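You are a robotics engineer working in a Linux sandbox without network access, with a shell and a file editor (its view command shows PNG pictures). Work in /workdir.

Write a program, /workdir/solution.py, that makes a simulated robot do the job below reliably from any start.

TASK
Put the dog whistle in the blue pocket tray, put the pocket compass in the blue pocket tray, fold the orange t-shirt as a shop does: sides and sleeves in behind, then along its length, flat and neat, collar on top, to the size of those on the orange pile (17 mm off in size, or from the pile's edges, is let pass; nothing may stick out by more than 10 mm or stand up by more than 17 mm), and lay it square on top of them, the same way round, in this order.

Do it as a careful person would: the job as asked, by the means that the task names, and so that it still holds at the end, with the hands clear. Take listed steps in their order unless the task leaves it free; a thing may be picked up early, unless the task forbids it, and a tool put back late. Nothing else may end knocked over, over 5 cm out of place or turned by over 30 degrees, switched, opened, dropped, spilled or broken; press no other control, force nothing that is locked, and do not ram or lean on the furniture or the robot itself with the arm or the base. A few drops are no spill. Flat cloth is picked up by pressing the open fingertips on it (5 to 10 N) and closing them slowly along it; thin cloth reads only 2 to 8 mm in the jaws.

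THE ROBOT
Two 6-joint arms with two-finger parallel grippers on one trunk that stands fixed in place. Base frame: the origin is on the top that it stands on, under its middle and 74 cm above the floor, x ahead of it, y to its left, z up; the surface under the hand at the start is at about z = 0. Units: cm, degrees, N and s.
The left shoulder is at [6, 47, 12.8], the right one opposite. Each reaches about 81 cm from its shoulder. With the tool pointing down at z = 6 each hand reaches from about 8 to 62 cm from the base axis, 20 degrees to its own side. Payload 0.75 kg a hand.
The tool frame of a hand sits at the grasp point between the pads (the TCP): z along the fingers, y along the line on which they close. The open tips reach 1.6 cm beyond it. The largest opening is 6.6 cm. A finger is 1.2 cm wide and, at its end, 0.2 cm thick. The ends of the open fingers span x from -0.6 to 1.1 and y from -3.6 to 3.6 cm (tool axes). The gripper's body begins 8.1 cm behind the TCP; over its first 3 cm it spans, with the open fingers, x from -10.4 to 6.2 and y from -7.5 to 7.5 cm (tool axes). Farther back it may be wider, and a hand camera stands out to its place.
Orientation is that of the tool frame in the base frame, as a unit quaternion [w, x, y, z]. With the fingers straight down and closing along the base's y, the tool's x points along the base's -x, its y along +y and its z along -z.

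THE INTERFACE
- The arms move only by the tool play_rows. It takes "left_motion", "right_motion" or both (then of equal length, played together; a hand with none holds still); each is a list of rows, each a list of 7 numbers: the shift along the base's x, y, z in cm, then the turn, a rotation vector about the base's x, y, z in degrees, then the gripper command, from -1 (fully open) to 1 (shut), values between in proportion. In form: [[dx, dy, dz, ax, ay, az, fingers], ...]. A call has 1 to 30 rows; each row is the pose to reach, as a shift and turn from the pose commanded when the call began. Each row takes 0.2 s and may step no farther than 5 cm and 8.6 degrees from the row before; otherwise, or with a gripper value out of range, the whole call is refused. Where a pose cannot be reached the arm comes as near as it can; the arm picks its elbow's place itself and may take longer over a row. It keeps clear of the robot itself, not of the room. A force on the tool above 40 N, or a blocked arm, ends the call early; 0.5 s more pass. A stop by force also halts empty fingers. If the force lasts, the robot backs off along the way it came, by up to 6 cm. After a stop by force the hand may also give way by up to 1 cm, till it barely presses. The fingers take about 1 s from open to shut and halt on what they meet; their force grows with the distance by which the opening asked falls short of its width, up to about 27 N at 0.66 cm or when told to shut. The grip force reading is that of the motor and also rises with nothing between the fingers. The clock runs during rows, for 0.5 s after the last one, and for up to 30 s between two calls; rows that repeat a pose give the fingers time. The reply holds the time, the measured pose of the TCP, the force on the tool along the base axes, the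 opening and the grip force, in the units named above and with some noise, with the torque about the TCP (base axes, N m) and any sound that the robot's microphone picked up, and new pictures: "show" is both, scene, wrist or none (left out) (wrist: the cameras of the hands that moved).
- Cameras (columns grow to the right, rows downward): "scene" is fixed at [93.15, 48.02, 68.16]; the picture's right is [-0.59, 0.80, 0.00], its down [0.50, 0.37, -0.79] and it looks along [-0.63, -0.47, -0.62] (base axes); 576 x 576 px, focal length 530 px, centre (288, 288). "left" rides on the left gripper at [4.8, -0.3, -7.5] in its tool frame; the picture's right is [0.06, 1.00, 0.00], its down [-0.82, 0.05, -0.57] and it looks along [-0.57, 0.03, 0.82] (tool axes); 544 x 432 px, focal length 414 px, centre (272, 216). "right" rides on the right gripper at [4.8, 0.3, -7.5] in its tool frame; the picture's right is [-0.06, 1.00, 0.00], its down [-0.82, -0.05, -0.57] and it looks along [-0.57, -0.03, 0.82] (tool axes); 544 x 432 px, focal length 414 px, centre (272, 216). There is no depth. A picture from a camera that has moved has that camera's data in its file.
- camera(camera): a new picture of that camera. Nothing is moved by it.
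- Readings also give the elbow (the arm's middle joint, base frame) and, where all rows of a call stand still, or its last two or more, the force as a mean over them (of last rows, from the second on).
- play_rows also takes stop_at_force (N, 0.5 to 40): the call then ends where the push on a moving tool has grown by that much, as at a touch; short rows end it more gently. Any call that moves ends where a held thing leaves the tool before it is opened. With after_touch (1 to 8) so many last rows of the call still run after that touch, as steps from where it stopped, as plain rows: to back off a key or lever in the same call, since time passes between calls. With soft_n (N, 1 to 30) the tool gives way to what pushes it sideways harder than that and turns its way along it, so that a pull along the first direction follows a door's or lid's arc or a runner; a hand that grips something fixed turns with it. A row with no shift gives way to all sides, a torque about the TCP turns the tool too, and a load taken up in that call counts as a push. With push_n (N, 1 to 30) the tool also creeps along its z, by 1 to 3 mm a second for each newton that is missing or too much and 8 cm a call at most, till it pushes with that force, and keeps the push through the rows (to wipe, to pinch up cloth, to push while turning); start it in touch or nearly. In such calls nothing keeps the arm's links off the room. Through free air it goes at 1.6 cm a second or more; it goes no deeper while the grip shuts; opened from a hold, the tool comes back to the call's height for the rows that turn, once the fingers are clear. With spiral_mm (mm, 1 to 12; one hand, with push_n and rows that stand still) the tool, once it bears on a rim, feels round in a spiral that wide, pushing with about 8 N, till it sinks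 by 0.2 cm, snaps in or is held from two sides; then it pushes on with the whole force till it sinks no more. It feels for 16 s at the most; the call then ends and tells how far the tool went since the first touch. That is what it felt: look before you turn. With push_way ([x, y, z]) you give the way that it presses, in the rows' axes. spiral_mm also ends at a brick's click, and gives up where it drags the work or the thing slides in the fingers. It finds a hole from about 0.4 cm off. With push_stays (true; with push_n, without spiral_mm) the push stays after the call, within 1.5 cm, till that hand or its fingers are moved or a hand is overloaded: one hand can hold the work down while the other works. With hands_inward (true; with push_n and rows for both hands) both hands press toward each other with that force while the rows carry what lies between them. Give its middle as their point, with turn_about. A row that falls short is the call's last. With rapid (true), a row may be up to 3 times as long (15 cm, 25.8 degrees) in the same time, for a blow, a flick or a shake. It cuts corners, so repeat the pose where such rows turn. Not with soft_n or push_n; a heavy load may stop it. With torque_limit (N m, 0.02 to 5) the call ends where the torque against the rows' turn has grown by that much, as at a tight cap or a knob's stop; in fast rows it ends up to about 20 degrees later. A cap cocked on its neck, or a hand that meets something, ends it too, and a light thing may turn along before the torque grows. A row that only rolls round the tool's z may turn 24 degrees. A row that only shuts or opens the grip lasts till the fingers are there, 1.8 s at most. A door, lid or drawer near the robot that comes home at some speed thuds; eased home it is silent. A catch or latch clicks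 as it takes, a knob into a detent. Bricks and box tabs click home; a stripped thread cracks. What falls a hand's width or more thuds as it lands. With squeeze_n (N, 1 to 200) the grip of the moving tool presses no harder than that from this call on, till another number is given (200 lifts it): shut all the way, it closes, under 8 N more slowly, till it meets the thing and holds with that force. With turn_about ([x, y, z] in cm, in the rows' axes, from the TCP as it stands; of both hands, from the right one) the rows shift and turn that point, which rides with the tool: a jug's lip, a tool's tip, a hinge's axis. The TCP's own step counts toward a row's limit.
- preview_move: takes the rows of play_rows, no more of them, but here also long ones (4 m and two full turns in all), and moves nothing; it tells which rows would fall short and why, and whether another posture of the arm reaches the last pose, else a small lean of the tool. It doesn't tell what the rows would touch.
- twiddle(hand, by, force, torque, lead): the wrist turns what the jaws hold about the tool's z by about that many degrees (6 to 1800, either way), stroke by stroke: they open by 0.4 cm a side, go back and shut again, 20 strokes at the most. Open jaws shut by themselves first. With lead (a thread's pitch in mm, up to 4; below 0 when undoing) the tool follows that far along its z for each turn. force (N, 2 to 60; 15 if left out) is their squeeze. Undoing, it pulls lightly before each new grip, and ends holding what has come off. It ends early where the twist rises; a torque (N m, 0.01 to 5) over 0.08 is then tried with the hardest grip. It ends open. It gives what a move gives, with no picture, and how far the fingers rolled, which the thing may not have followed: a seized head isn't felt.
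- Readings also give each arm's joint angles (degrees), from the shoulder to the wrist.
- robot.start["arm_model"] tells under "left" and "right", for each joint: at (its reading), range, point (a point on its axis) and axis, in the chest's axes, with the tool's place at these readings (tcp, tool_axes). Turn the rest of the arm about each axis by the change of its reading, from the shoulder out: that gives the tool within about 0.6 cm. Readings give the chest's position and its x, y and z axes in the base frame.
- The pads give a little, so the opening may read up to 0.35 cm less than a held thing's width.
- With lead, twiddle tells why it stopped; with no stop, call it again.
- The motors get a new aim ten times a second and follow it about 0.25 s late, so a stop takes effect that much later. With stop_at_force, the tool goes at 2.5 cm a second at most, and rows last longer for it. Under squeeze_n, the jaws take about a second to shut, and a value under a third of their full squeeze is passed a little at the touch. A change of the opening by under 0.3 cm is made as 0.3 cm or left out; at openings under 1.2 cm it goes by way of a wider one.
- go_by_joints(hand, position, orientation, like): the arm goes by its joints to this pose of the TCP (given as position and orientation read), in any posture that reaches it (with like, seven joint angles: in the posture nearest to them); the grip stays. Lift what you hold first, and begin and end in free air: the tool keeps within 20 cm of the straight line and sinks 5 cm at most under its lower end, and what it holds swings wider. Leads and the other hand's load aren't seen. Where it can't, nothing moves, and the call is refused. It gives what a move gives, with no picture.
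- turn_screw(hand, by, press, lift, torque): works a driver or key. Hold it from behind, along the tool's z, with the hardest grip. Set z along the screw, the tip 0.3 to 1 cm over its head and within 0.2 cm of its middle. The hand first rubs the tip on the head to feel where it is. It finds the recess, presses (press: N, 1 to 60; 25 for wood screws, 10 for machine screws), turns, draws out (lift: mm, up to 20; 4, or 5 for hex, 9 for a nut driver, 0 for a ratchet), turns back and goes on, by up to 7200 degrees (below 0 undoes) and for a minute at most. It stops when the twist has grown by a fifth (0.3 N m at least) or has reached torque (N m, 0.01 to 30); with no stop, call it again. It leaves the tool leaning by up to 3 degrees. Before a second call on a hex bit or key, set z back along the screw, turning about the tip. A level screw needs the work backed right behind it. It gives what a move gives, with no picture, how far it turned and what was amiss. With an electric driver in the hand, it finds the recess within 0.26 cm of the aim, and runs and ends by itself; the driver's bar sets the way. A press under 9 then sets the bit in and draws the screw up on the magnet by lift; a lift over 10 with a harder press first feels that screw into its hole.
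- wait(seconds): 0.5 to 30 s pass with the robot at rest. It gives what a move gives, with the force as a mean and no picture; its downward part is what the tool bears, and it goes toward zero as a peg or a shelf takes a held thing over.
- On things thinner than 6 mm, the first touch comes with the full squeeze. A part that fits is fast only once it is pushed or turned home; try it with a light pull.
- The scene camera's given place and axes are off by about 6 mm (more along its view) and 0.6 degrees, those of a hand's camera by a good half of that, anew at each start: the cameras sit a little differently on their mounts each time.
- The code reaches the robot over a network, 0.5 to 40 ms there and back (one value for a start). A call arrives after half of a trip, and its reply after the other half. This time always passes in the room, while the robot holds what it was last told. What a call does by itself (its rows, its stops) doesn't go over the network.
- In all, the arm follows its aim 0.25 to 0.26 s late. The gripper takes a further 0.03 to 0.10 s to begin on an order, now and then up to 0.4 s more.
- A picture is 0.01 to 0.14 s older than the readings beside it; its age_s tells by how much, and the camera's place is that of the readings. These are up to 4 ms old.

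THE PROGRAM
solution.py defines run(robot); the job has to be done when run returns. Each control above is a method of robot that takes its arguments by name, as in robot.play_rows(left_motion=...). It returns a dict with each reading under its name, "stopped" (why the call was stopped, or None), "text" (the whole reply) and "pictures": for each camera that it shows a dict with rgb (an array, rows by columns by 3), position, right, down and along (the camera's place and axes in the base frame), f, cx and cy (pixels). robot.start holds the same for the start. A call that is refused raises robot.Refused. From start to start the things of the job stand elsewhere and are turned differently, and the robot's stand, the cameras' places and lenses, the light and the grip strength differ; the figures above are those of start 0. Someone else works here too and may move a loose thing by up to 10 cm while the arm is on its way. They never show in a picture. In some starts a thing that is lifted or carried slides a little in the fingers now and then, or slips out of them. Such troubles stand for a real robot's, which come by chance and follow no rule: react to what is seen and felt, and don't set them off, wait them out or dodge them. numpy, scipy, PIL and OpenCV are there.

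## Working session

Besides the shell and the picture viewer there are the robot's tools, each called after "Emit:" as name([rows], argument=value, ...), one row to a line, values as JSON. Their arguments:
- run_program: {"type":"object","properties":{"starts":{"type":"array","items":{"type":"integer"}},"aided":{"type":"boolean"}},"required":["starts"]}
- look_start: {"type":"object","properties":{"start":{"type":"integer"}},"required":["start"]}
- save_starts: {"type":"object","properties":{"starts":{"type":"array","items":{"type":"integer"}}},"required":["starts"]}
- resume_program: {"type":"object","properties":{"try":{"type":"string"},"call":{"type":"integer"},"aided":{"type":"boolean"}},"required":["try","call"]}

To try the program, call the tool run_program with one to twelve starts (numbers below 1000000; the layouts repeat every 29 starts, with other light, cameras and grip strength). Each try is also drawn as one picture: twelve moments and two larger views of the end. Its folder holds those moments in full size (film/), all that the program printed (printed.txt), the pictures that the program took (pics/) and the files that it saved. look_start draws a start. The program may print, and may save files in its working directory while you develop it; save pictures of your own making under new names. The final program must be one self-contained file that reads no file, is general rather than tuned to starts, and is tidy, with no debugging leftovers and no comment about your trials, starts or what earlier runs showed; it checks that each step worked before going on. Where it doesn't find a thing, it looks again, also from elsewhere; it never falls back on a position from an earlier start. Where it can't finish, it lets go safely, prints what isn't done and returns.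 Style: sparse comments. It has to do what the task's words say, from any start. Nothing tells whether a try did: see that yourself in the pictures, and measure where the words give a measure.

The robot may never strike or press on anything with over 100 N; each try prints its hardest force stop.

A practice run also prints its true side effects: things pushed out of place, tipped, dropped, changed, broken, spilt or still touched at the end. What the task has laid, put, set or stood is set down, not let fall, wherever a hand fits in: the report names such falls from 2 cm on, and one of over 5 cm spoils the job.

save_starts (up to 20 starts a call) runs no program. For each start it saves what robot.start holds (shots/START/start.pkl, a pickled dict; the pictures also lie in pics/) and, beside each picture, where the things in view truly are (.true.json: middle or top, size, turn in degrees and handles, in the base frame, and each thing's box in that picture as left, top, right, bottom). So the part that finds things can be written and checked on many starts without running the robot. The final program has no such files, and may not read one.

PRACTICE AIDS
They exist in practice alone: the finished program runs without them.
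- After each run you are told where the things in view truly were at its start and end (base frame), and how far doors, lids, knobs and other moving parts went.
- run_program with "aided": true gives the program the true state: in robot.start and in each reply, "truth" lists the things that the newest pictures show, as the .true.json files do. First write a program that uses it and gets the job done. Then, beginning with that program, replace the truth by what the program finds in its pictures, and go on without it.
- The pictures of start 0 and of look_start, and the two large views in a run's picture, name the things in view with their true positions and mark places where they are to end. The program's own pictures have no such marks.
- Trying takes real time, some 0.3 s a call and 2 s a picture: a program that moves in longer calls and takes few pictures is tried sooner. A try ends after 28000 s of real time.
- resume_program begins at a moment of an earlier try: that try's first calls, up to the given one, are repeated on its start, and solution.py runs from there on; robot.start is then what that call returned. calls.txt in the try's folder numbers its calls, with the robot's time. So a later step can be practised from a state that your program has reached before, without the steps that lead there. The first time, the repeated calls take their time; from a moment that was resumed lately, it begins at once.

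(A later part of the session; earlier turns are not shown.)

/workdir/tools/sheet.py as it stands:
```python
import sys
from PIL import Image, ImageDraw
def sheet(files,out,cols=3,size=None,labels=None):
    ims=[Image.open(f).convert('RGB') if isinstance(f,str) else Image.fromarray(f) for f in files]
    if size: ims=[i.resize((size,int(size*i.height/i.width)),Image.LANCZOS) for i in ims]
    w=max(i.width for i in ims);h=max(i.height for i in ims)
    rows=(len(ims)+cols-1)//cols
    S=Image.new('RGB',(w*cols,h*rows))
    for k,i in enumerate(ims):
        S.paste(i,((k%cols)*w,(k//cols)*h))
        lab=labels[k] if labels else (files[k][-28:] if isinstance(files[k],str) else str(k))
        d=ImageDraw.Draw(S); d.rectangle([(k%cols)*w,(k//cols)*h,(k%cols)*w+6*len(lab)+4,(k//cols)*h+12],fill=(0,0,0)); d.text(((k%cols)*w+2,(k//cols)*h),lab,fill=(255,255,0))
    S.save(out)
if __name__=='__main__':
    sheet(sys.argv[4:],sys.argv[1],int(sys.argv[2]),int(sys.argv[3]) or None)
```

Emit:
run_program(starts=[1,2,3,7,8,18,21,24,27,28], aided=true)

```text
start 1: the program ran to its end; ended at 67 s after 54 calls; force stops 0; side effects: none; picture: runs/005_start1/film.png
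truly, at the start (base frame, cm): dog whistle middle [38.3, -20.2, 0.9], turned 29.0 degrees; blue pocket tray top [53.9, -47.3, 0.4], turned 95.0 degrees; pocket compass middle [45.4, -15.8, 0.9], turned 99.0 degrees; orange t-shirt middle [32.9, 16.7, 2.2], its own corners (two of the hem, then the upper outer ends) [[36.9, 14.5, 0.1], [33.6, 18.1, 2.2], [40.8, 9.6, 0.3], [36.5, 24.0, 0.1]], the middle of its top edge [22.4, 9.5, 0.4], 24% lying open; folded orange t-shirt middle [32.8, -49.3, 3.1], turned 95.0 degrees; folded orange t-shirt middle [31.6, -50.0, 1.0], turned 93.0 degrees
truly, at the end (base frame, cm): dog whistle middle [53.3, -44.6, 1.3], turned -85.0 degrees; blue pocket tray top [53.9, -47.3, 0.4], turned 95.0 degrees; pocket compass middle [45.4, -15.8, 0.9], turned 99.0 degrees; orange t-shirt middle [21.7, 21.0, 0.9], its own corners (two of the hem, then the upper outer ends) [[25.8, 33.0, 1.7], [38.2, 19.3, 0.2], [14.7, -4.5, 0.4], [32.4, 36.8, 0.1]], the middle of its top edge [27.7, 12.3, 0.2], 47% lying open; folded orange t-shirt middle [32.8, -49.3, 3.1], turned 95.0 degrees; folded orange t-shirt middle [31.6, -50.0, 1.0], turned 93.0 degrees; pocket tray middle [53.9, -47.3, 1.4], turned 95.0 degrees
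0, 0.1, -7.4] w=4.0 j=[76, 1, 0, 110, 0, 74, -104]
right hand out of reach, approached as far as the arm can: row 1 (row 1: joint 6 at its end (1 is at the shoulder); short by 4.0 cm and 19.0 degrees)
survey t=42.5 real=66 left p=[15.05, 15.89, 16.13] e=[0. 0. 0.] F=[0.1, -1.1, -7.3] w=4.3 j=[76, -4, 0, 108, -4, 77, -109]
  shirt {'own_corners': [[36.9, 14.5, 0.1], [33.6, 18.1, 2.2], [40.8, 9.6, 0.3], [36.5, 24.0, 0.1]], 'neck': [21.8, 9.7, 0.2], 'lies_open': 0.24, 'top_z': 6.3}
back t=44.8 real=68 left p=[29.85, 29.86, 26.06] e=[-0.1 -0.1  1.1] F=[-5.9, 4.4, -8.0] w=6.6 j=[37, -11, 0, 96, -2, 97, 7]
right hand out of reach, approached as far as the arm can: row 22 (row 22: joint 2 at its end (1 is at the shoulder); short by 0.5 cm and 1.0 degrees)
down t=51.7 real=88 right p=[39.88, 9.43, 2.11] e=[ 0.6 -0.2  1.1] F=[4.8, 10.9, 11.6] w=4.05 j=[71, 71, 0, 21, -45, 77, 80]
down t=51.7 real=88 left p=[35.99, 22.27, 2.64] e=[ 0.6 -0.7  1.6] F=[-1.7, 3.3, 24.8] w=4.0 j=[40, 17, 0, 108, -1, 56, 40]
pinched t=54.0 real=120 right p=[39.83, 9.81, 2.14] e=[0. 0. 0.] F=[-0.2, -2.9, 8.9] w=0.2 j=[71, 70, 0, 23, -45, 75, 80]
pinched t=54.0 real=120 left p=[35.53, 22.21, 2.71] e=[0. 0. 0.] F=[-1.1, 0.1, 10.4] w=0.45 j=[40, 17, 0, 108, -1, 56, 41]
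hang t=57.7 real=161 left p=[53.86, 30.79, 40.8] e=[-0.1 -0.2 -1.2] F=[-13.5, 3.7, -12.7] w=0.45 j=[18, 7, 0, 56, 0, 72, 18]
hang t=57.7 real=161 right p=[53.64, -6.66, 40.02] e=[-0.4  0.3 -2. ] F=[-12.0, -8.8, -7.8] w=0.17 j=[40, 18, 0, 57, 1, 36, 39]
  shirt {'own_corners': [[57.5, 31.2, 27.6], [60.8, 20.7, 17.0], [55.2, -5.8, 38.7], [60.6, 34.8, 20.9]], 'neck': [54.1, 12.3, 23.0], 'lies_open': 0.2, 'top_z': 42.5}
laid t=62.7 real=199 left p=[15.63, 31.48, 12.54] e=[-0.4  0.5 -1.5] F=[0.0, -2.1, -7.0] w=3.95 j=[58, -30, 0, 138, 0, 73, 58]
laid t=62.7 real=199 right p=[15.64, -7.17, 11.45] e=[-0.4 -0.2 -2.6] F=[1.1, -0.4, -5.9] w=3.98 j=[76, 14, 0, 94, 0, 74, 77]
left hand out of reach, approached as far as the arm can: row 7 (row 7: joint 6 at its end (1 is at the shoulder); short by 3.7 cm and 14.0 degrees)
survey t=64.6 real=201 left p=[23.93, 21.7, 43.0] e=[0. 0. 0.] F=[-4.3, 6.3, -12.5] w=6.6 j=[51, -22, 0, 79, 5, 88, 175]
  shirt {'own_corners': [[25.8, 33.0, 1.7], [38.2, 19.3, 0.2], [14.7, -4.5, 0.4], [32.4, 36.8, 0.1]], 'neck': [27.7, 12.3, 0.2], 'lies_open': 0.47, 'top_z': 4.8}
back t=66.8 real=203 left p=[30.06, 29.95, 25.52] e=[ 0.1 -0.1  0.5] F=[3.3, -1.2, 6.9] w=6.6 j=[35, -11, 0, 97, 0, 95, 6]
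1798332233.4021652

start 2: the program crashed; ended at 34 s after 38 calls; force stops 0; side effects: none; picture: runs/005_start2/film.png
truly, at the start (base frame, cm): dog whistle middle [39.6, -8.1, 0.9], turned 152.0 degrees; blue pocket tray top [52.4, -31.8, 0.4], turned 72.0 degrees; pocket compass middle [44.7, 7.1, 0.9], turned -60.0 degrees; orange t-shirt middle [38.9, 38.3, 2.2], its own corners (two of the hem, then the upper outer ends) [[43.1, 36.5, 0.1], [39.5, 39.8, 2.2], [47.4, 32.0, 0.3], [41.8, 45.9, 0.1]], the middle of its top edge [29.1, 30.2, 0.4], 24% lying open; folded orange t-shirt middle [29.3, -32.2, 3.1], turned 74.0 degrees; folded orange t-shirt middle [28.3, -32.3, 1.0], turned 72.0 degrees; pocket tray middle [52.4, -31.8, 1.4], turned 72.0 degrees
truly, at the end (base frame, cm): dog whistle middle [52.7, -28.4, 1.3], turned -103.0 degrees; blue pocket tray top [52.4, -31.8, 0.4], turned 72.0 degrees; pocket compass middle [47.4, 9.0, 0.9], turned -66.0 degrees; orange t-shirt middle [38.9, 38.3, 2.2], its own corners (two of the hem, then the upper outer ends) [[43.1, 36.5, 0.1], [39.5, 39.8, 2.2], [47.4, 32.0, 0.3], [41.8, 45.9, 0.1]], the middle of its top edge [29.1, 30.2, 0.4], 24% lying open; folded orange t-shirt middle [29.3, -32.2, 3.1], turned 74.0 degrees; folded orange t-shirt middle [28.3, -32.3, 1.0], turned 72.0 degrees; pocket tray middle [52.4, -31.8, 1.4], turned 72.0 degrees
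, 'top_z': 6.3}
left hand out of reach, approached as far as the arm can: row 1 (row 1: joint 6 at its end (1 is at the shoulder); short by 2.4 cm and 19.0 degrees)
back t=29.8 real=37 left p=[29.33, 38.68, 44.64] e=[0. 0. 0.] F=[2.0, -2.5, -3.1] w=6.61 j=[17, -30, 0, 81, 4, 94, 175]
left hand out of reach, approached as far as the arm can: row 1 (row 1: joint 6 at its end (1 is at the shoulder); short by 1.8 cm and 8.0 degrees)
left hand out of reach, approached as far as the arm can: row 1 (row 1: joint 6 at its end (1 is at the shoulder); short by 1.2 cm and 0.0 degrees)
down t=31.8 real=39 left p=[29.41, 38.45, 41.38] e=[0. 0. 0.] F=[4.8, -2.5, 8.0] w=4.0 j=[17, -34, 0, 91, 4, 87, 175]
pinched t=33.5 real=41 left p=[29.74, 38.37, 40.87] e=[0. 0. 0.] F=[3.9, -0.7, 7.2] w=0.0 j=[17, -34, 0, 92, 4, 86, 175]
far roll
left hand out of reach, approached as far as the arm can: row 1 (row 1: joint 6 at its end (1 is at the shoulder); short by 3.3 cm and 0.0 degrees)
Traceback (most recent call last):
  File "solution.py", line 254, in run
    A.move({'left': (at(p, 20), None, None)}, {'left': hang_pose('left', vec(50, y, 48), r1)}, {'left': hang_pose('left', vec(42, y, 32), r1)},
    ~~~~~~^^^^^^^^^^^^^^^^^^^^^^^^^^^^^^^^^^^^^^^^^^^^^^^^^^^^^^^^^^^^^^^^^^^^^^^^^^^^^^^^^^^^^^^^^^^^^^^^^^^^^^^^^^^^^^^^^^^^^^^^^^^^^^^^^^^^^
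  File "solution.py", line 131, in move
    if self.play({h: m[i:i + 30] for h, m in poses.items()}, **kw)["stopped"]:
       ~~~~~~~~~^^^^^^^^^^^^^^^^^^^^^^^^^^^^^^^^^^^^^^^^^^^^^^^^^^
  File "solution.py", line 106, in play
    self.last = self.robot.play_rows(**rows, **kw)
                ~~~~~~~~~~~~~~~~~~~~^^^^^^^^^^^^^^
Refused: row 1 steps farther than a row can; nothing moved

start 3: the program ran to its end; ended at 54 s after 42 calls; force stops 0; side effects: none; picture: runs/005_start3/film.png
truly, at the start (base frame, cm): dog whistle middle [34.3, -31.4, 0.9], turned -172.0 degrees; blue pocket tray top [53.2, -45.6, 0.4], turned 96.0 degrees; pocket compass middle [43.5, -10.2, 0.9], turned -25.0 degrees; orange t-shirt middle [39.5, 13.8, 2.2], its own corners (two of the hem, then the upper outer ends) [[43.9, 12.7, 0.1], [39.8, 15.3, 2.2], [48.9, 8.8, 0.3], [41.2, 21.7, 0.1]], the middle of its top edge [31.1, 4.3, 0.4], 24% lying open; folded orange t-shirt middle [31.7, -48.0, 3.1], turned 101.0 degrees; folded orange t-shirt middle [30.6, -49.3, 1.0], turned 98.0 degrees; pocket tray middle [53.2, -45.6, 1.4], turned 96.0 degrees
truly, at the end (base frame, cm): dog whistle middle [53.2, -42.2, 1.3], turned 96.0 degrees; blue pocket tray top [53.2, -45.6, 0.4], turned 96.0 degrees; pocket compass middle [49.8, -8.8, 0.9], turned -28.0 degrees; orange t-shirt middle [31.6, 12.8, 1.8], its own corners (two of the hem, then the upper outer ends) [[41.4, 14.0, 0.2], [49.8, 9.7, 2.0], [28.9, 4.4, 0.1], [31.8, 13.4, 0.1]], the middle of its top edge [13.2, 15.5, 0.2], 35% lying open; folded orange t-shirt middle [31.7, -48.0, 3.1], turned 101.0 degrees; folded orange t-shirt middle [30.6, -49.3, 1.0], turned 98.0 degrees; pocket tray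 middle [53.2, -45.6, 1.4], turned 96.0 degrees
1798332007.7230742
at dog whistle t=3.3 real=4 right p=[34.43, -31.37, 2.46] e=[0.1 0.  0.6] F=[1.8, 2.3, 4.8] w=6.6 j=[29, 7, 0, 124, 0, 49, 20]
held t=4.9 real=6 right p=[34.4, -31.36, 2.34] e=[0.1 0.  0.4] F=[-0.5, 2.0, 6.0] w=0.58 j=[29, 7, 0, 124, 0, 49, 20]
set t=9.5 real=11 right p=[52.73, -42.25, 3.07] e=[-0.1  0.1  0.5] F=[4.3, -0.2, 4.9] w=0.58 j=[6, 29, 0, 86, -1, 64, 90]
at pocket compass t=15.8 real=17 right p=[43.52, -10.15, 2.35] e=[0.  0.  0.4] F=[3.6, 2.9, 4.8] w=6.56 j=[45, 41, 0, 68, -1, 72, 70]
held t=17.4 real=18 right p=[43.48, -10.12, 2.22] e=[-0.   0.1  0.3] F=[2.5, 2.4, 3.5] w=0.0 j=[45, 41, 0, 68, 0, 71, 70]
set t=21.4 real=21 right p=[53.43, -48.85, 3.2] e=[-0.1  0.   0.6] F=[3.6, 0.4, 4.3] w=0.0 j=[-2, 30, 0, 85, -1, 65, 82]
  shirt {'own_corners': [[43.9, 12.7, 0.1], [39.8, 15.3, 2.2], [48.9, 8.8, 0.3], [41.2, 21.7, 0.1]], 'neck': [31.1, 4.3, 0.4], 'lies_open': 0.24, 'top_z': 6.3}
left hand out of reach, approached as far as the arm can: row 8 (row 8: joint 6 at its end (1 is at the shoulder); short by 3.0 cm and 16.0 degrees)
survey t=29.4 real=27 left p=[32.21, 18.96, 44.22] e=[0. 0. 0.] F=[2.0, -0.6, -6.1] w=6.6 j=[45, -6, 0, 60, 4, 92, 175]
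  shirt {'own_corners': [[43.9, 12.7, 0.1], [39.8, 15.3, 2.2], [48.9, 8.8, 0.3], [41.2, 21.7, 0.1]], 'neck': [31.1, 4.3, 0.4], 'lies_open': 0.24, 'top_z': 6.3}
back t=31.6 real=29 left p=[29.56, 30.66, 25.78] e=[-0.4  0.7  0.8] F=[9.7, -5.7, 6.1] w=6.6 j=[34, -11, 0, 96, 1, 99, 5]
down t=36.1 real=36 left p=[31.39, 6.32, 2.39] e=[-0.7  0.9  1.4] F=[1.5, -1.2, 4.8] w=4.04 j=[59, 33, 0, 82, -2, 67, -72]
pinched t=43.3 real=96 left p=[31.43, 6.09, 1.91] e=[0. 0. 0.] F=[1.2, -1.5, 9.8] w=0.28 j=[59, 33, 0, 82, -2, 65, -71]
far roll
laid t=51.5 real=159 left p=[13.8, 15.41, 12.06] e=[-0.2  0.4 -1.9] F=[0.2, -0.8, -6.3] w=3.92 j=[78, -1, 0, 112, -3, 71, -102]
survey t=52.8 real=161 left p=[22.99, 20.14, 45.73] e=[-0.1 -0.4 -1.5] F=[-0.9, 0.0, -5.9] w=6.6 j=[60, -20, 0, 73, -4, 88, -166]
  shirt {'own_corners': [[41.4, 14.0, 0.2], [49.8, 9.7, 2.0], [28.9, 4.4, 0.1], [31.8, 13.4, 0.1]], 'neck': [13.2, 15.5, 0.2], 'lies_open': 0.35, 'top_z': 5.8}
left hand out of reach, approached as far as the arm can: row 1 (row 1: joint 6 at its end (1 is at the shoulder); short by 1.9 cm and 12.0 degrees)
back t=53.6 real=162 left p=[23.46, 20.34, 45.33] e=[0. 0. 0.] F=[3.3, -8.2, 11.5] w=6.6 j=[56, -21, 0, 74, 1, 87, -175]
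sleeves too close

start 7: the program crashed; ended at 36 s after 38 calls; force stops 0; side effects: none; picture: runs/005_start7/film.png
truly, at the start (base frame, cm): dog whistle middle [46.4, 1.2, 0.9], turned -124.0 degrees; blue pocket tray top [53.6, -26.5, 0.4], turned 82.0 degrees; pocket compass middle [27.1, 3.9, 0.9], turned -15.0 degrees; orange t-shirt middle [38.7, 33.3, 2.2], its own corners (two of the hem, then the upper outer ends) [[43.3, 33.3, 0.1], [38.6, 34.9, 2.2], [49.0, 30.8, 0.3], [38.4, 41.4, 0.1]], the middle of its top edge [32.8, 22.1, 0.4], 24% lying open; folded orange t-shirt middle [31.5, -28.2, 3.1], turned 60.0 degrees; folded orange t-shirt middle [30.7, -28.5, 1.0], turned 57.0 degrees; pocket tray middle [53.6, -26.5, 1.4], turned 82.0 degrees
truly, at the end (base frame, cm): dog whistle middle [53.3, -22.9, 1.3], turned -98.0 degrees; blue pocket tray top [53.7, -26.4, 0.4], turned 82.0 degrees; pocket compass middle [53.1, -28.8, 1.3], turned 80.0 degrees; orange t-shirt middle [38.7, 33.3, 2.2], its own corners (two of the hem, then the upper outer ends) [[43.3, 33.3, 0.1], [38.6, 34.9, 2.2], [49.0, 30.8, 0.3], [38.4, 41.4, 0.1]], the middle of its top edge [32.8, 22.1, 0.4], 24% lying open; folded orange t-shirt middle [31.5, -28.2, 3.1], turned 60.0 degrees; folded orange t-shirt middle [30.7, -28.5, 1.0], turned 57.0 degrees; pocket tray middle [53.7, -26.4, 1.4], turned 82.0 degrees
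 'top_z': 6.3}
left hand out of reach, approached as far as the arm can: row 1 (row 1: joint 6 at its end (1 is at the shoulder); short by 2.3 cm and 20.0 degrees)
back t=30.9 real=30 left p=[29.63, 35.69, 44.77] e=[0. 0. 0.] F=[2.0, -1.9, -3.9] w=6.6 j=[22, -28, 0, 79, 5, 94, 175]
left hand out of reach, approached as far as the arm can: row 1 (row 1: joint 6 at its end (1 is at the shoulder); short by 2.9 cm and 8.0 degrees)
left hand out of reach, approached as far as the arm can: row 1 (row 1: joint 6 at its end (1 is at the shoulder); short by 3.6 cm and 0.0 degrees)
down t=33.0 real=32 left p=[29.81, 35.61, 43.82] e=[0. 0. 0.] F=[6.2, -2.0, 11.4] w=4.0 j=[22, -29, 0, 82, 5, 91, 176]
pinched t=34.8 real=34 left p=[30.07, 35.44, 43.37] e=[0. 0. 0.] F=[4.9, -0.4, 11.0] w=0.0 j=[22, -29, 0, 83, 5, 90, 176]
far roll
left hand out of reach, approached as far as the arm can: row 1 (row 1: joint 6 at its end (1 is at the shoulder); short by 3.2 cm and 0.0 degrees)
Traceback (most recent call last):
  File "solution.py", line 254, in run
    A.move({'left': (at(p, 20), None, None)}, {'left': hang_pose('left', vec(50, y, 48), r1)}, {'left': hang_pose('left', vec(42, y, 32), r1)},
    ~~~~~~^^^^^^^^^^^^^^^^^^^^^^^^^^^^^^^^^^^^^^^^^^^^^^^^^^^^^^^^^^^^^^^^^^^^^^^^^^^^^^^^^^^^^^^^^^^^^^^^^^^^^^^^^^^^^^^^^^^^^^^^^^^^^^^^^^^^^
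  File "solution.py", line 131, in move
    if self.play({h: m[i:i + 30] for h, m in poses.items()}, **kw)["stopped"]:
       ~~~~~~~~~^^^^^^^^^^^^^^^^^^^^^^^^^^^^^^^^^^^^^^^^^^^^^^^^^^
  File "solution.py", line 106, in play
    self.last = self.robot.play_rows(**rows, **kw)
                ~~~~~~~~~~~~~~~~~~~~^^^^^^^^^^^^^^
Refused: row 1 steps farther than a row can; nothing moved

start 8: the program crashed; ended at 35 s after 38 calls; force stops 0; side effects: none; picture: runs/005_start8/film.png
truly, at the start (base frame, cm): dog whistle middle [49.7, -9.9, 0.9], turned 101.0 degrees; blue pocket tray top [52.2, -31.5, 0.4], turned 90.0 degrees; pocket compass middle [34.0, 2.6, 0.9], turned -170.0 degrees; orange t-shirt middle [39.7, 38.6, 2.2], its own corners (two of the hem, then the upper outer ends) [[44.3, 38.5, 0.1], [39.7, 40.2, 2.2], [49.9, 35.8, 0.3], [39.6, 46.7, 0.1]], the middle of its top edge [33.6, 27.5, 0.4], 24% lying open; folded orange t-shirt middle [30.8, -31.4, 3.1], turned 74.0 degrees; folded orange t-shirt middle [29.9, -31.4, 1.0], turned 72.0 degrees; pocket tray middle [52.2, -31.5, 1.4], turned 90.0 degrees
truly, at the end (base frame, cm): dog whistle middle [52.8, -28.9, 1.3], turned 86.0 degrees; blue pocket tray top [52.2, -31.5, 0.4], turned 90.0 degrees; pocket compass middle [39.1, 2.9, 0.9], turned -166.0 degrees; orange t-shirt middle [39.7, 38.6, 2.2], its own corners (two of the hem, then the upper outer ends) [[44.3, 38.5, 0.1], [39.7, 40.2, 2.2], [49.9, 35.8, 0.3], [39.6, 46.7, 0.1]], the middle of its top edge [33.6, 27.5, 0.4], 24% lying open; folded orange t-shirt middle [30.8, -31.4, 3.1], turned 74.0 degrees; folded orange t-shirt middle [29.9, -31.4, 1.0], turned 72.0 degrees; pocket tray middle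 [52.2, -31.5, 1.4], turned 90.0 degrees
4, 'top_z': 6.3}
left hand out of reach, approached as far as the arm can: row 1 (row 1: joint 6 at its end (1 is at the shoulder); short by 2.4 cm and 19.0 degrees)
back t=30.1 real=28 left p=[29.3, 38.34, 45.35] e=[0. 0. 0.] F=[1.3, -2.1, -7.0] w=6.61 j=[18, -30, 0, 79, 4, 95, 175]
left hand out of reach, approached as far as the arm can: row 1 (row 1: joint 6 at its end (1 is at the shoulder); short by 1.6 cm and 8.0 degrees)
left hand out of reach, approached as far as the arm can: row 1 (row 1: joint 6 at its end (1 is at the shoulder); short by 2.5 cm and 0.0 degrees)
down t=32.1 real=30 left p=[29.67, 38.17, 43.23] e=[0. 0. 0.] F=[6.5, 0.0, 11.8] w=4.0 j=[18, -32, 0, 85, 3, 90, 175]
pinched t=33.9 real=31 left p=[29.97, 37.99, 42.73] e=[0. 0. 0.] F=[5.8, -0.2, 9.4] w=0.0 j=[18, -32, 0, 87, 3, 89, 176]
far roll
left hand out of reach, approached as far as the arm can: row 1 (row 1: joint 6 at its end (1 is at the shoulder); short by 3.2 cm and 0.0 degrees)
Traceback (most recent call last):
  File "solution.py", line 254, in run
    A.move({'left': (at(p, 20), None, None)}, {'left': hang_pose('left', vec(50, y, 48), r1)}, {'left': hang_pose('left', vec(42, y, 32), r1)},
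    ~~~~~~^^^^^^^^^^^^^^^^^^^^^^^^^^^^^^^^^^^^^^^^^^^^^^^^^^^^^^^^^^^^^^^^^^^^^^^^^^^^^^^^^^^^^^^^^^^^^^^^^^^^^^^^^^^^^^^^^^^^^^^^^^^^^^^^^^^^^
  File "solution.py", line 131, in move
    if self.play({h: m[i:i + 30] for h, m in poses.items()}, **kw)["stopped"]:
       ~~~~~~~~~^^^^^^^^^^^^^^^^^^^^^^^^^^^^^^^^^^^^^^^^^^^^^^^^^^
  File "solution.py", line 106, in play
    self.last = self.robot.play_rows(**rows, **kw)
                ~~~~~~~~~~~~~~~~~~~~^^^^^^^^^^^^^^
Refused: row 1 steps farther than a row can; nothing moved

start 18: the program ran to its end; ended at 56 s after 42 calls; force stops 0; side effects: none; picture: runs/005_start18/film.png
truly, at the start (base frame, cm): dog whistle middle [33.5, -15.6, 0.9], turned 95.0 degrees; blue pocket tray top [53.0, -31.9, 0.4], turned 92.0 degrees; pocket compass middle [47.1, -4.8, 0.9], turned -13.0 degrees; orange t-shirt middle [37.9, 30.6, 2.2], its own corners (two of the hem, then the upper outer ends) [[42.1, 28.9, 0.1], [38.4, 32.1, 2.2], [46.5, 24.4, 0.3], [40.7, 38.2, 0.1]], the middle of its top edge [28.2, 22.4, 0.4], 24% lying open; folded orange t-shirt middle [30.7, -37.2, 3.1], turned 102.0 degrees; folded orange t-shirt middle [29.7, -38.4, 1.0], turned 99.0 degrees; pocket tray middle [53.0, -31.9, 1.4], turned 92.0 degrees
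truly, at the end (base frame, cm): dog whistle middle [52.5, -28.2, 1.3], turned 91.0 degrees; blue pocket tray top [53.0, -31.9, 0.4], turned 92.0 degrees; pocket compass middle [52.7, -35.7, 1.3], turned 87.0 degrees; orange t-shirt middle [29.1, 14.7, 1.3], its own corners (two of the hem, then the upper outer ends) [[48.1, 16.2, 0.2], [45.2, 8.3, 0.2], [30.2, 5.3, 0.4], [31.8, 10.7, 0.1]], the middle of its top edge [10.2, 12.4, 0.7], 38% lying open; folded orange t-shirt middle [30.7, -37.2, 3.1], turned 102.0 degrees; folded orange t-shirt middle [29.7, -38.4, 1.0], turned 99.0 degrees; pocket tray middle [53.0, -31.9, 1.4], turned 92.0 degrees
1] e=[-0.1 -0.2  0.9] F=[1.3, 2.5, 5.7] w=6.59 j=[48, 21, 0, 101, 1, 58, -48]
held t=6.8 real=8 right p=[33.43, -15.86, 2.64] e=[-0.1 -0.3  0.7] F=[1.1, 1.0, 8.1] w=1.91 j=[48, 21, 0, 101, 1, 58, -48]
set t=10.0 real=11 right p=[52.54, -28.68, 3.24] e=[-0.3 -0.1  0.6] F=[4.3, 1.5, 4.7] w=1.91 j=[21, 36, 0, 75, 1, 71, -71]
right hand out of reach, approached as far as the arm can: row 13 (row 13: the arm is stretched; short by 0.4 cm and 2.0 degrees)
at pocket compass t=18.1 real=20 right p=[46.94, -5.07, 1.8] e=[-0.2 -0.3 -0.1] F=[9.6, 11.6, 9.3] w=6.47 j=[50, 52, 0, 49, -12, 74, 65]
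held t=19.8 real=23 right p=[47.03, -4.78, 1.75] e=[-0.1  0.  -0.2] F=[3.0, 4.1, 1.0] w=4.52 j=[50, 51, 0, 50, -12, 73, 66]
set t=24.6 real=29 right p=[52.9, -35.09, 3.61] e=[-0.2  0.1  1. ] F=[3.8, 0.9, 3.4] w=4.52 j=[14, 32, 0, 80, 1, 69, -78]
  shirt {'own_corners': [[42.1, 28.9, 0.1], [38.4, 32.1, 2.2], [46.5, 24.4, 0.3], [40.7, 38.2, 0.1]], 'neck': [28.2, 22.4, 0.4], 'lies_open': 0.24, 'top_z': 6.3}
left hand out of reach, approached as far as the arm can: row 9 (row 9: joint 6 at its end (1 is at the shoulder); short by 3.2 cm and 18.0 degrees)
survey t=32.2 real=36 left p=[28.88, 32.37, 44.9] e=[0. 0. 0.] F=[0.7, -1.7, -6.2] w=6.59 j=[30, -26, 0, 77, 3, 93, 175]
  shirt {'own_corners': [[42.1, 28.9, 0.1], [38.4, 32.1, 2.2], [46.5, 24.4, 0.3], [40.7, 38.2, 0.1]], 'neck': [28.2, 22.4, 0.4], 'lies_open': 0.24, 'top_z': 6.3}
back t=34.8 real=39 left p=[29.6, 30.58, 25.88] e=[-0.4  0.6  0.9] F=[1.6, 0.3, 4.9] w=6.59 j=[34, -12, 0, 97, 1, 97, 5]
down t=37.6 real=45 left p=[29.0, 23.81, 2.15] e=[-0.3  0.4  1.2] F=[0.3, 0.4, 13.7] w=3.98 j=[45, 9, 0, 122, 0, 51, -4]
pinched t=44.1 real=100 left p=[29.09, 23.91, 2.15] e=[0. 0. 0.] F=[3.4, -0.2, 11.0] w=0.62 j=[45, 8, 0, 122, 0, 51, -4]
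laid t=52.5 real=175 left p=[13.6, 15.26, 12.54] e=[-0.4  0.3 -1.5] F=[-1.2, -0.3, -7.0] w=3.98 j=[77, 0, 0, 111, 0, 73, -13]
survey t=54.4 real=177 left p=[22.68, 20.46, 46.46] e=[-0.4 -0.1 -0.7] F=[-2.7, 4.7, -9.8] w=6.55 j=[61, -20, 0, 72, -4, 89, -165]
  shirt {'own_corners': [[48.1, 16.2, 0.2], [45.2, 8.3, 0.2], [30.2, 5.3, 0.4], [31.8, 10.7, 0.1]], 'neck': [10.2, 12.4, 0.7], 'lies_open': 0.38, 'top_z': 3.8}
left hand out of reach, approached as far as the arm can: row 1 (row 1: joint 6 at its end (1 is at the shoulder); short by 1.8 cm and 12.0 degrees)
back t=55.5 real=178 left p=[23.24, 20.44, 45.51] e=[0. 0. 0.] F=[2.5, -6.1, 10.8] w=6.55 j=[56, -20, 0, 73, 1, 88, -175]
sleeves too close

start 21: the program ran to its end; ended at 53 s after 42 calls; force stops 0; side effects: none; picture: runs/005_start21/film.png
truly, at the start (base frame, cm): dog whistle middle [31.5, -5.3, 0.9], turned -116.0 degrees; blue pocket tray top [51.6, -28.5, 0.4], turned 73.0 degrees; pocket compass middle [48.3, 11.0, 0.9], turned 47.0 degrees; orange t-shirt middle [38.0, 36.8, 2.2], its own corners (two of the hem, then the upper outer ends) [[42.1, 34.7, 0.1], [38.7, 38.3, 2.2], [46.1, 29.9, 0.3], [41.4, 44.2, 0.1]], the middle of its top edge [27.7, 29.4, 0.4], 24% lying open; folded orange t-shirt middle [31.1, -27.0, 3.1], turned 93.0 degrees; folded orange t-shirt middle [30.0, -27.6, 1.0], turned 91.0 degrees; pocket tray middle [51.6, -28.5, 1.4], turned 73.0 degrees
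truly, at the end (base frame, cm): dog whistle middle [51.9, -24.7, 1.3], turned -113.0 degrees; blue pocket tray top [51.6, -28.6, 0.4], turned 73.0 degrees; pocket compass middle [50.3, -32.0, 1.3], turned 71.0 degrees; orange t-shirt middle [33.7, 13.1, 1.8], its own corners (two of the hem, then the upper outer ends) [[42.0, 13.4, 0.5], [52.5, 16.6, 0.8], [33.2, 4.5, 2.5], [34.7, 12.9, 1.0]], the middle of its top edge [13.2, 10.9, 0.2], 33% lying open; folded orange t-shirt middle [31.1, -27.0, 3.1], turned 93.0 degrees; folded orange t-shirt middle [30.0, -27.6, 1.0], turned 91.0 degrees; pocket tray middle [51.6, -28.6, 1.4], turned 73.0 degrees
 -0.2  1.1] F=[1.4, 2.3, 4.1] w=6.61 j=[58, 32, 0, 81, 1, 66, -6]
held t=5.8 real=8 right p=[31.37, -5.57, 2.77] e=[-0.1 -0.3  0.9] F=[0.0, -1.0, 5.1] w=0.59 j=[58, 33, 0, 81, 1, 66, -6]
set t=9.4 real=13 right p=[52.34, -25.49, 3.62] e=[-0.2 -0.1  1. ] F=[2.9, 1.5, 4.0] w=0.59 j=[24, 37, 0, 71, 1, 72, -49]
at pocket compass t=15.9 real=18 right p=[48.06, 10.66, 2.38] e=[-0.2 -0.3  0.5] F=[0.8, 1.4, 4.4] w=6.54 j=[55, 56, 0, 52, -11, 26, 16]
held t=17.6 real=20 right p=[48.07, 10.77, 2.31] e=[-0.2 -0.2  0.4] F=[6.2, 10.5, 4.7] w=4.58 j=[55, 56, 0, 52, -12, 25, 16]
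set t=21.6 real=25 right p=[50.46, -31.81, 3.73] e=[-0.2 -0.2  1.1] F=[1.9, 1.7, 4.2] w=4.58 j=[18, 30, 0, 85, 1, 67, -55]
  shirt {'own_corners': [[42.1, 34.7, 0.1], [38.7, 38.3, 2.2], [46.1, 29.9, 0.3], [41.4, 44.2, 0.1]], 'neck': [27.7, 29.4, 0.4], 'lies_open': 0.24, 'top_z': 6.3}
left hand out of reach, approached as far as the arm can: row 9 (row 9: joint 6 at its end (1 is at the shoulder); short by 2.9 cm and 17.0 degrees)
survey t=27.8 real=30 left p=[28.57, 37.73, 44.84] e=[0. 0. 0.] F=[1.3, 1.5, -6.8] w=6.61 j=[19, -31, 0, 80, 4, 95, 175]
  shirt {'own_corners': [[42.1, 34.7, 0.1], [38.7, 38.3, 2.2], [46.1, 29.9, 0.3], [41.4, 44.2, 0.1]], 'neck': [27.7, 29.4, 0.4], 'lies_open': 0.24, 'top_z': 6.3}
left hand out of reach, approached as far as the arm can: row 1 (row 1: joint 6 at its end (1 is at the shoulder); short by 2.3 cm and 19.0 degrees)
back t=28.8 real=31 left p=[28.56, 37.8, 44.89] e=[0. 0. 0.] F=[1.7, -2.1, -1.9] w=6.61 j=[19, -31, 0, 80, 4, 95, 175]
down t=34.2 real=38 left p=[28.63, 30.44, 2.01] e=[-0.3  0.2  1. ] F=[-0.2, -0.5, 20.3] w=3.92 j=[35, 1, 0, 133, 2, 46, 69]
pinched t=40.7 real=98 left p=[28.52, 30.47, 2.04] e=[0. 0. 0.] F=[0.2, -1.2, 11.8] w=0.35 j=[35, 1, 0, 133, 2, 47, 69]
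laid t=49.0 real=161 left p=[13.76, 15.27, 12.5] e=[-0.2  0.3 -1.5] F=[-0.3, -1.3, -5.6] w=3.92 j=[75, -1, 0, 112, 2, 72, 75]
left hand out of reach, approached as far as the arm can: row 7 (row 7: joint 6 at its end (1 is at the shoulder); short by 3.9 cm and 16.0 degrees)
survey t=50.9 real=164 left p=[22.37, 19.61, 42.45] e=[0. 0. 0.] F=[0.2, 1.4, -7.9] w=6.61 j=[56, -22, 0, 80, 4, 85, 175]
  shirt {'own_corners': [[42.0, 13.4, 0.5], [52.5, 16.6, 0.8], [33.2, 4.5, 2.5], [34.7, 12.9, 1.0]], 'neck': [13.2, 10.9, 0.2], 'lies_open': 0.33, 'top_z': 6.2}
back t=53.1 real=167 left p=[29.78, 30.37, 25.78] e=[-0.2  0.4  0.8] F=[2.1, -0.7, 4.8] w=6.61 j=[35, -12, 0, 97, 0, 97, 5]
sleeves too close

start 24: the program ran to its end; ended at 46 s after 42 calls; force stops 0; side effects: none; picture: runs/005_start24/film.png
truly, at the start (base frame, cm): dog whistle middle [48.0, -32.0, 0.9], turned 93.0 degrees; blue pocket tray top [52.6, -47.9, 0.4], turned 76.0 degrees; pocket compass middle [27.7, -20.2, 0.9], turned 90.0 degrees; orange t-shirt middle [39.6, 18.3, 2.2], its own corners (two of the hem, then the upper outer ends) [[43.3, 15.6, 0.1], [40.6, 19.6, 2.2], [46.5, 10.2, 0.3], [44.2, 25.0, 0.1]], the middle of its top edge [28.3, 12.7, 0.4], 24% lying open; folded orange t-shirt middle [31.5, -52.4, 3.1], turned 87.0 degrees; folded orange t-shirt middle [30.5, -52.4, 1.0], turned 84.0 degrees; pocket tray middle [52.6, -47.9, 1.4], turned 76.0 degrees
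truly, at the end (base frame, cm): dog whistle middle [53.5, -45.6, 1.3], turned 75.0 degrees; blue pocket tray top [52.6, -47.9, 0.4], turned 76.0 degrees; pocket compass middle [51.5, -50.3, 1.3], turned 76.0 degrees; orange t-shirt middle [30.6, 14.1, 1.6], its own corners (two of the hem, then the upper outer ends) [[46.9, 14.7, 0.2], [44.1, 9.5, 0.2], [31.5, 3.7, 0.5], [33.1, 10.8, 0.1]], the middle of its top edge [12.8, 11.5, 0.4], 35% lying open; folded orange t-shirt middle [31.5, -52.4, 3.1], turned 87.0 degrees; folded orange t-shirt middle [30.5, -52.4, 1.0], turned 84.0 degrees; pocket tray middle [52.6, -47.9, 1.4], turned 76.0 degrees
1798332034.0715892
at dog whistle t=5.1 real=4 right p=[47.94, -31.97, 2.63] e=[-0.1  0.   0.7] F=[2.7, 1.2, 5.0] w=6.61 j=[20, 26, 0, 93, 1, 62, -74]
held t=6.4 real=5 right p=[47.88, -32.05, 2.47] e=[-0.1 -0.   0.6] F=[2.1, 2.1, 6.0] w=0.59 j=[19, 26, 0, 93, 1, 62, -74]
set t=9.1 real=8 right p=[53.23, -44.99, 3.03] e=[-0.2 -0.3  0.4] F=[3.7, -0.2, 4.1] w=0.59 j=[2, 30, 0, 85, 1, 66, -74]
at pocket compass t=15.4 real=13 right p=[27.8, -20.25, 2.29] e=[ 0.1 -0.1  0.4] F=[0.4, 2.3, 4.8] w=6.58 j=[50, 10, 0, 119, 1, 51, -40]
held t=17.0 real=15 right p=[27.77, -20.27, 2.09] e=[ 0.1 -0.1  0.2] F=[4.0, 4.4, 11.3] w=4.58 j=[50, 11, 0, 119, 1, 50, -40]
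set t=21.0 real=21 right p=[51.43, -51.25, 3.35] e=[-0.4 -0.1  0.8] F=[3.1, -0.3, 3.8] w=4.58 j=[-6, 27, 0, 89, 1, 64, -82]
  shirt {'own_corners': [[43.3, 15.6, 0.1], [40.6, 19.6, 2.2], [46.5, 10.2, 0.3], [44.2, 25.0, 0.1]], 'neck': [28.3, 12.7, 0.4], 'lies_open': 0.24, 'top_z': 6.3}
left hand out of reach, approached as far as the arm can: row 8 (row 8: joint 6 at its end (1 is at the shoulder); short by 3.7 cm and 18.0 degrees)
survey t=27.3 real=28 left p=[31.03, 21.66, 44.33] e=[0. 0. 0.] F=[1.8, -1.4, -5.1] w=6.61 j=[44, -11, 0, 65, 3, 92, 175]
  shirt {'own_corners': [[43.3, 15.6, 0.1], [40.6, 19.6, 2.2], [46.5, 10.2, 0.3], [44.2, 25.0, 0.1]], 'neck': [28.3, 12.7, 0.4], 'lies_open': 0.24, 'top_z': 6.3}
back t=29.6 real=30 left p=[29.77, 30.59, 25.82] e=[-0.2  0.6  0.8] F=[7.2, -5.1, 5.2] w=6.61 j=[34, -11, 0, 96, 1, 98, 5]
down t=32.5 real=36 left p=[29.05, 14.11, 2.3] e=[-0.6  0.7  1.3] F=[1.5, -1.6, 5.9] w=4.03 j=[55, 20, 0, 103, 0, 59, -9]
pinched t=35.6 real=64 left p=[29.13, 14.08, 2.05] e=[0. 0. 0.] F=[-0.2, 1.3, 11.9] w=0.49 j=[55, 20, 0, 104, 0, 58, -9]
laid t=43.7 real=145 left p=[13.88, 15.15, 12.21] e=[-0.1  0.2 -1.8] F=[-0.1, -1.0, -7.1] w=3.99 j=[76, 1, 0, 110, 0, 74, -14]
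survey t=45.6 real=147 left p=[22.86, 20.49, 45.81] e=[-0.3 -0.1 -1.4] F=[-2.3, 4.0, -10.5] w=6.61 j=[60, -21, 0, 74, -4, 87, -166]
  shirt {'own_corners': [[46.9, 14.7, 0.2], [44.1, 9.5, 0.2], [31.5, 3.7, 0.5], [33.1, 10.8, 0.1]], 'neck': [12.8, 11.5, 0.4], 'lies_open': 0.35, 'top_z': 4.9}
left hand out of reach, approached as far as the arm can: row 1 (row 1: joint 6 at its end (1 is at the shoulder); short by 1.8 cm and 12.0 degrees)
back t=46.5 real=148 left p=[23.33, 20.39, 44.95] e=[0. 0. 0.] F=[3.7, -8.0, 12.0] w=6.61 j=[56, -21, 0, 76, 1, 86, -175]
sleeves too close

start 27: the program ran to its end; ended at 54 s after 42 calls; force stops 0; side effects: none; picture: runs/005_start27/film.png
truly, at the start (base frame, cm): dog whistle middle [48.3, 1.4, 0.9], turned -119.0 degrees; blue pocket tray top [47.3, -33.3, 0.4], turned 95.0 degrees; pocket compass middle [41.1, 5.0, 0.9], turned 60.0 degrees; orange t-shirt middle [34.2, 22.5, 2.2], its own corners (two of the hem, then the upper outer ends) [[37.6, 19.4, 0.1], [35.3, 23.7, 2.2], [40.2, 13.7, 0.3], [39.4, 28.7, 0.1]], the middle of its top edge [22.4, 18.1, 0.4], 24% lying open; folded orange t-shirt middle [22.5, -27.1, 3.1], turned 112.0 degrees; folded orange t-shirt middle [21.6, -27.9, 1.0], turned 109.0 degrees; pocket tray middle [47.3, -33.3, 1.4], turned 95.0 degrees
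truly, at the end (base frame, cm): dog whistle middle [46.3, -30.3, 1.3], turned -83.0 degrees; blue pocket tray top [47.3, -33.3, 0.4], turned 95.0 degrees; pocket compass middle [47.2, -36.2, 1.3], turned 97.0 degrees; orange t-shirt middle [33.2, 13.6, 1.9], its own corners (two of the hem, then the upper outer ends) [[52.9, 17.7, 0.2], [50.4, 8.0, 0.2], [32.2, 6.4, 0.1], [35.1, 11.7, 0.1]], the middle of its top edge [12.9, 12.7, 0.2], 35% lying open; folded orange t-shirt middle [22.5, -27.1, 3.1], turned 112.0 degrees; folded orange t-shirt middle [21.6, -27.9, 1.0], turned 109.0 degrees; pocket tray middle [47.3, -33.3, 1.4], turned 95.0 degrees
ht p=[48.27, 1.23, 2.19] e=[-0.  -0.2  0.3] F=[10.4, 10.3, 10.4] w=6.6 j=[47, 52, 0, 50, 6, 56, -17]
held t=5.9 real=7 right p=[48.17, 1.4, 2.13] e=[-0.1  0.   0.2] F=[-5.4, -5.7, 0.6] w=0.61 j=[47, 52, 0, 50, 6, 56, -17]
set t=9.5 real=12 right p=[47.01, -29.86, 3.73] e=[-0.   0.2  1.1] F=[3.9, 2.1, 4.3] w=0.6 j=[22, 24, 0, 93, 2, 62, -74]
right hand out of reach, approached as far as the arm can: row 8 (row 8: the arm is stretched; short by 1.0 cm and 1.0 degrees)
at pocket compass t=17.0 real=19 right p=[40.9, 4.73, 2.16] e=[-0.2 -0.3  0.3] F=[8.3, 9.5, 11.4] w=6.59 j=[56, 51, 0, 50, 1, 62, -5]
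held t=18.7 real=21 right p=[40.27, 5.23, 2.11] e=[-0.8  0.2  0.2] F=[3.4, 7.4, 6.1] w=4.56 j=[56, 51, 0, 50, 1, 61, -4]
set t=22.5 real=25 right p=[47.25, -36.52, 3.66] e=[-0.3  0.1  1.1] F=[3.7, 1.8, 3.9] w=4.54 j=[14, 21, 0, 99, 1, 60, -82]
  shirt {'own_corners': [[37.6, 19.4, 0.1], [35.3, 23.7, 2.2], [40.2, 13.7, 0.3], [39.4, 28.7, 0.1]], 'neck': [22.4, 18.1, 0.4], 'lies_open': 0.24, 'top_z': 6.3}
left hand out of reach, approached as far as the arm can: row 8 (row 8: joint 6 at its end (1 is at the shoulder); short by 2.4 cm and 15.0 degrees)
survey t=29.0 real=31 left p=[26.63, 27.79, 44.73] e=[0. 0. 0.] F=[3.0, 0.7, -8.1] w=6.6 j=[39, -24, 0, 76, 5, 94, 175]
  shirt {'own_corners': [[37.6, 19.4, 0.1], [35.3, 23.7, 2.2], [40.2, 13.7, 0.3], [39.4, 28.7, 0.1]], 'neck': [22.4, 18.1, 0.4], 'lies_open': 0.24, 'top_z': 6.3}
back t=31.5 real=33 left p=[29.35, 30.46, 26.34] e=[-0.6  0.5  1.3] F=[1.6, 0.4, 5.0] w=6.6 j=[35, -12, 0, 97, 1, 98, 5]
down t=34.8 real=38 left p=[23.3, 18.98, 2.29] e=[-0.5  0.4  1.3] F=[1.2, -1.1, 5.1] w=3.96 j=[57, 8, 0, 122, 2, 50, 76]
pinched t=41.3 real=87 left p=[23.35, 18.83, 1.92] e=[0. 0. 0.] F=[1.7, -1.7, 10.3] w=0.59 j=[57, 8, 0, 123, 3, 48, 76]
laid t=49.3 real=155 left p=[13.42, 15.47, 12.5] e=[-0.6  0.5 -1.5] F=[-0.9, 0.1, -6.7] w=3.96 j=[76, -2, 0, 112, 2, 72, 75]
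left hand out of reach, approached as far as the arm can: row 7 (row 7: joint 6 at its end (1 is at the shoulder); short by 3.9 cm and 16.0 degrees)
survey t=51.2 real=160 left p=[22.01, 19.82, 42.62] e=[0. 0. 0.] F=[-2.3, 2.2, -9.6] w=6.6 j=[56, -23, 0, 81, 5, 84, 175]
  shirt {'own_corners': [[52.9, 17.7, 0.2], [50.4, 8.0, 0.2], [32.2, 6.4, 0.1], [35.1, 11.7, 0.1]], 'neck': [12.9, 12.7, 0.2], 'lies_open': 0.35, 'top_z': 6.4}
back t=53.5 real=162 left p=[29.96, 30.25, 25.89] e=[-0.   0.2  0.9] F=[1.6, 0.5, 5.8] w=6.6 j=[34, -12, 0, 97, 1, 96, 5]
sleeves too close

start 28: the program ran to its end; ended at 53 s after 42 calls; force stops 0; side effects: none; picture: runs/005_start28/film.png
truly, at the start (base frame, cm): dog whistle middle [35.0, -24.8, 0.9], turned 19.0 degrees; blue pocket tray top [52.1, -44.9, 0.4], turned 84.0 degrees; pocket compass middle [48.8, -7.7, 0.9], turned 159.0 degrees; orange t-shirt middle [33.4, 15.6, 2.2], its own corners (two of the hem, then the upper outer ends) [[37.6, 13.6, 0.1], [34.1, 17.1, 2.2], [41.7, 8.9, 0.3], [36.7, 23.1, 0.1]], the middle of its top edge [23.3, 8.0, 0.4], 24% lying open; folded orange t-shirt middle [31.2, -45.0, 3.1], turned 88.0 degrees; folded orange t-shirt middle [30.2, -45.1, 1.0], turned 86.0 degrees; pocket tray middle [52.1, -44.9, 1.4], turned 84.0 degrees
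truly, at the end (base frame, cm): dog whistle middle [52.9, -42.1, 1.3], turned 84.0 degrees; blue pocket tray top [52.1, -44.9, 0.4], turned 84.0 degrees; pocket compass middle [51.5, -48.3, 1.3], turned -96.0 degrees; orange t-shirt middle [31.0, 14.8, 1.6], its own corners (two of the hem, then the upper outer ends) [[49.5, 16.7, 0.2], [46.2, 9.0, 0.2], [32.0, 5.4, 0.2], [30.5, 11.3, 0.1]], the middle of its top edge [12.2, 11.9, 0.2], 36% lying open; folded orange t-shirt middle [31.2, -45.0, 3.1], turned 88.0 degrees; folded orange t-shirt middle [30.2, -45.1, 1.0], turned 86.0 degrees; pocket tray middle [52.1, -44.9, 1.4], turned 84.0 degrees
1798332030.2431986
at dog whistle t=3.3 real=3 right p=[34.96, -24.79, 2.64] e=[-0.   0.   0.7] F=[3.1, 2.3, 5.9] w=6.6 j=[37, 12, 0, 115, 1, 52, 18]
held t=4.8 real=6 right p=[34.91, -24.79, 2.47] e=[-0.1  0.   0.6] F=[0.4, -0.7, 5.4] w=0.72 j=[37, 13, 0, 115, 1, 52, 18]
set t=8.5 real=10 right p=[52.41, -41.62, 3.29] e=[-0.  -0.   0.7] F=[3.7, 1.1, 3.5] w=0.6 j=[6, 29, 0, 86, 1, 66, -78]
at pocket compass t=16.5 real=16 right p=[48.69, -8.04, 1.84] e=[-0.1 -0.3 -0.1] F=[11.0, 10.7, 12.3] w=6.6 j=[42, 50, 0, 52, 0, 74, 64]
held t=18.2 real=18 right p=[48.69, -8.05, 1.84] e=[-0.1 -0.4 -0.1] F=[-9.2, -9.0, 1.9] w=4.56 j=[42, 50, 0, 52, 0, 74, 64]
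set t=22.9 real=23 right p=[51.66, -48.15, 3.21] e=[-0.1  0.   0.6] F=[4.1, -0.2, 3.9] w=4.52 j=[-2, 28, 0, 89, 1, 65, -86]
  shirt {'own_corners': [[37.6, 13.6, 0.1], [34.1, 17.1, 2.2], [41.7, 8.9, 0.3], [36.7, 23.1, 0.1]], 'neck': [23.3, 8.0, 0.4], 'lies_open': 0.24, 'top_z': 6.3}
left hand out of reach, approached as far as the arm can: row 8 (row 8: joint 6 at its end (1 is at the shoulder); short by 2.9 cm and 15.0 degrees)
survey t=29.8 real=30 left p=[27.05, 21.71, 44.49] e=[0. 0. 0.] F=[1.8, 0.8, -6.8] w=6.6 j=[47, -16, 0, 70, 5, 92, 175]
  shirt {'own_corners': [[37.6, 13.6, 0.1], [34.1, 17.1, 2.2], [41.7, 8.9, 0.3], [36.7, 23.1, 0.1]], 'neck': [23.3, 8.0, 0.4], 'lies_open': 0.24, 'top_z': 6.3}
back t=32.0 real=32 left p=[29.42, 30.42, 25.89] e=[-0.6  0.4  0.9] F=[5.8, -2.8, 5.0] w=6.6 j=[35, -12, 0, 97, 1, 98, 5]
down t=35.1 real=38 left p=[23.92, 9.39, 2.31] e=[-0.6  0.5  1.3] F=[0.3, -1.5, 9.5] w=3.98 j=[64, 22, 0, 100, 1, 60, 11]
pinched t=42.3 real=94 left p=[24.08, 9.37, 2.16] e=[0. 0. 0.] F=[2.5, -3.5, 10.5] w=0.6 j=[64, 22, 0, 100, 1, 59, 10]
laid t=50.3 real=159 left p=[13.56, 15.25, 12.46] e=[-0.4  0.2 -1.5] F=[-0.7, -0.4, -5.9] w=3.94 j=[77, 0, 0, 110, 0, 74, -13]
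survey t=52.3 real=161 left p=[22.78, 20.4, 46.47] e=[-0.3 -0.2 -0.7] F=[-2.2, 3.9, -10.3] w=6.6 j=[60, -20, 0, 72, -4, 89, -166]
  shirt {'own_corners': [[49.5, 16.7, 0.2], [46.2, 9.0, 0.2], [32.0, 5.4, 0.2], [30.5, 11.3, 0.1]], 'neck': [12.2, 11.9, 0.2], 'lies_open': 0.36, 'top_z': 4.7}
left hand out of reach, approached as far as the arm can: row 1 (row 1: joint 6 at its end (1 is at the shoulder); short by 1.8 cm and 12.0 degrees)
back t=53.1 real=162 left p=[23.25, 20.33, 45.49] e=[0. 0. 0.] F=[3.7, -6.4, 10.5] w=6.6 j=[56, -20, 0, 73, 1, 88, -175]
sleeves too close
```

```bash
cd /workdir; cat > tools/last.py <<'E'
import sys,glob,pickle
sys.path.insert(0,'tools')
from sheet import sheet
# usage: last.py OUT COLS SIZE run cam idx [idx...]
out,cols,size,run,cam=sys.argv[1:6]; idx=[int(a) for a in sys.argv[6:]]
fs=[]
for d in sorted(glob.glob(f'runs/{run}_*'),key=lambda s:int(s.split('start')[-1].split('_')[0])):
    p=sorted(glob.glob(f'{d}/pics/*_{cam}.png'))
    for i in idx:
        if -len(p)<=i<len(p): fs.append(p[i])
sheet(fs,out,int(cols),int(size) or None)
E
python3 tools/sheet.py view/a.png 4 480 $(for s in 3 18 21 24 27 28 1; do ls runs/005_start$s/pics/*_left.png | tail -1; done) $(ls runs/005_start18/pics/*_left.png | head -2 | tail -1)
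```

```text
(no output)
```

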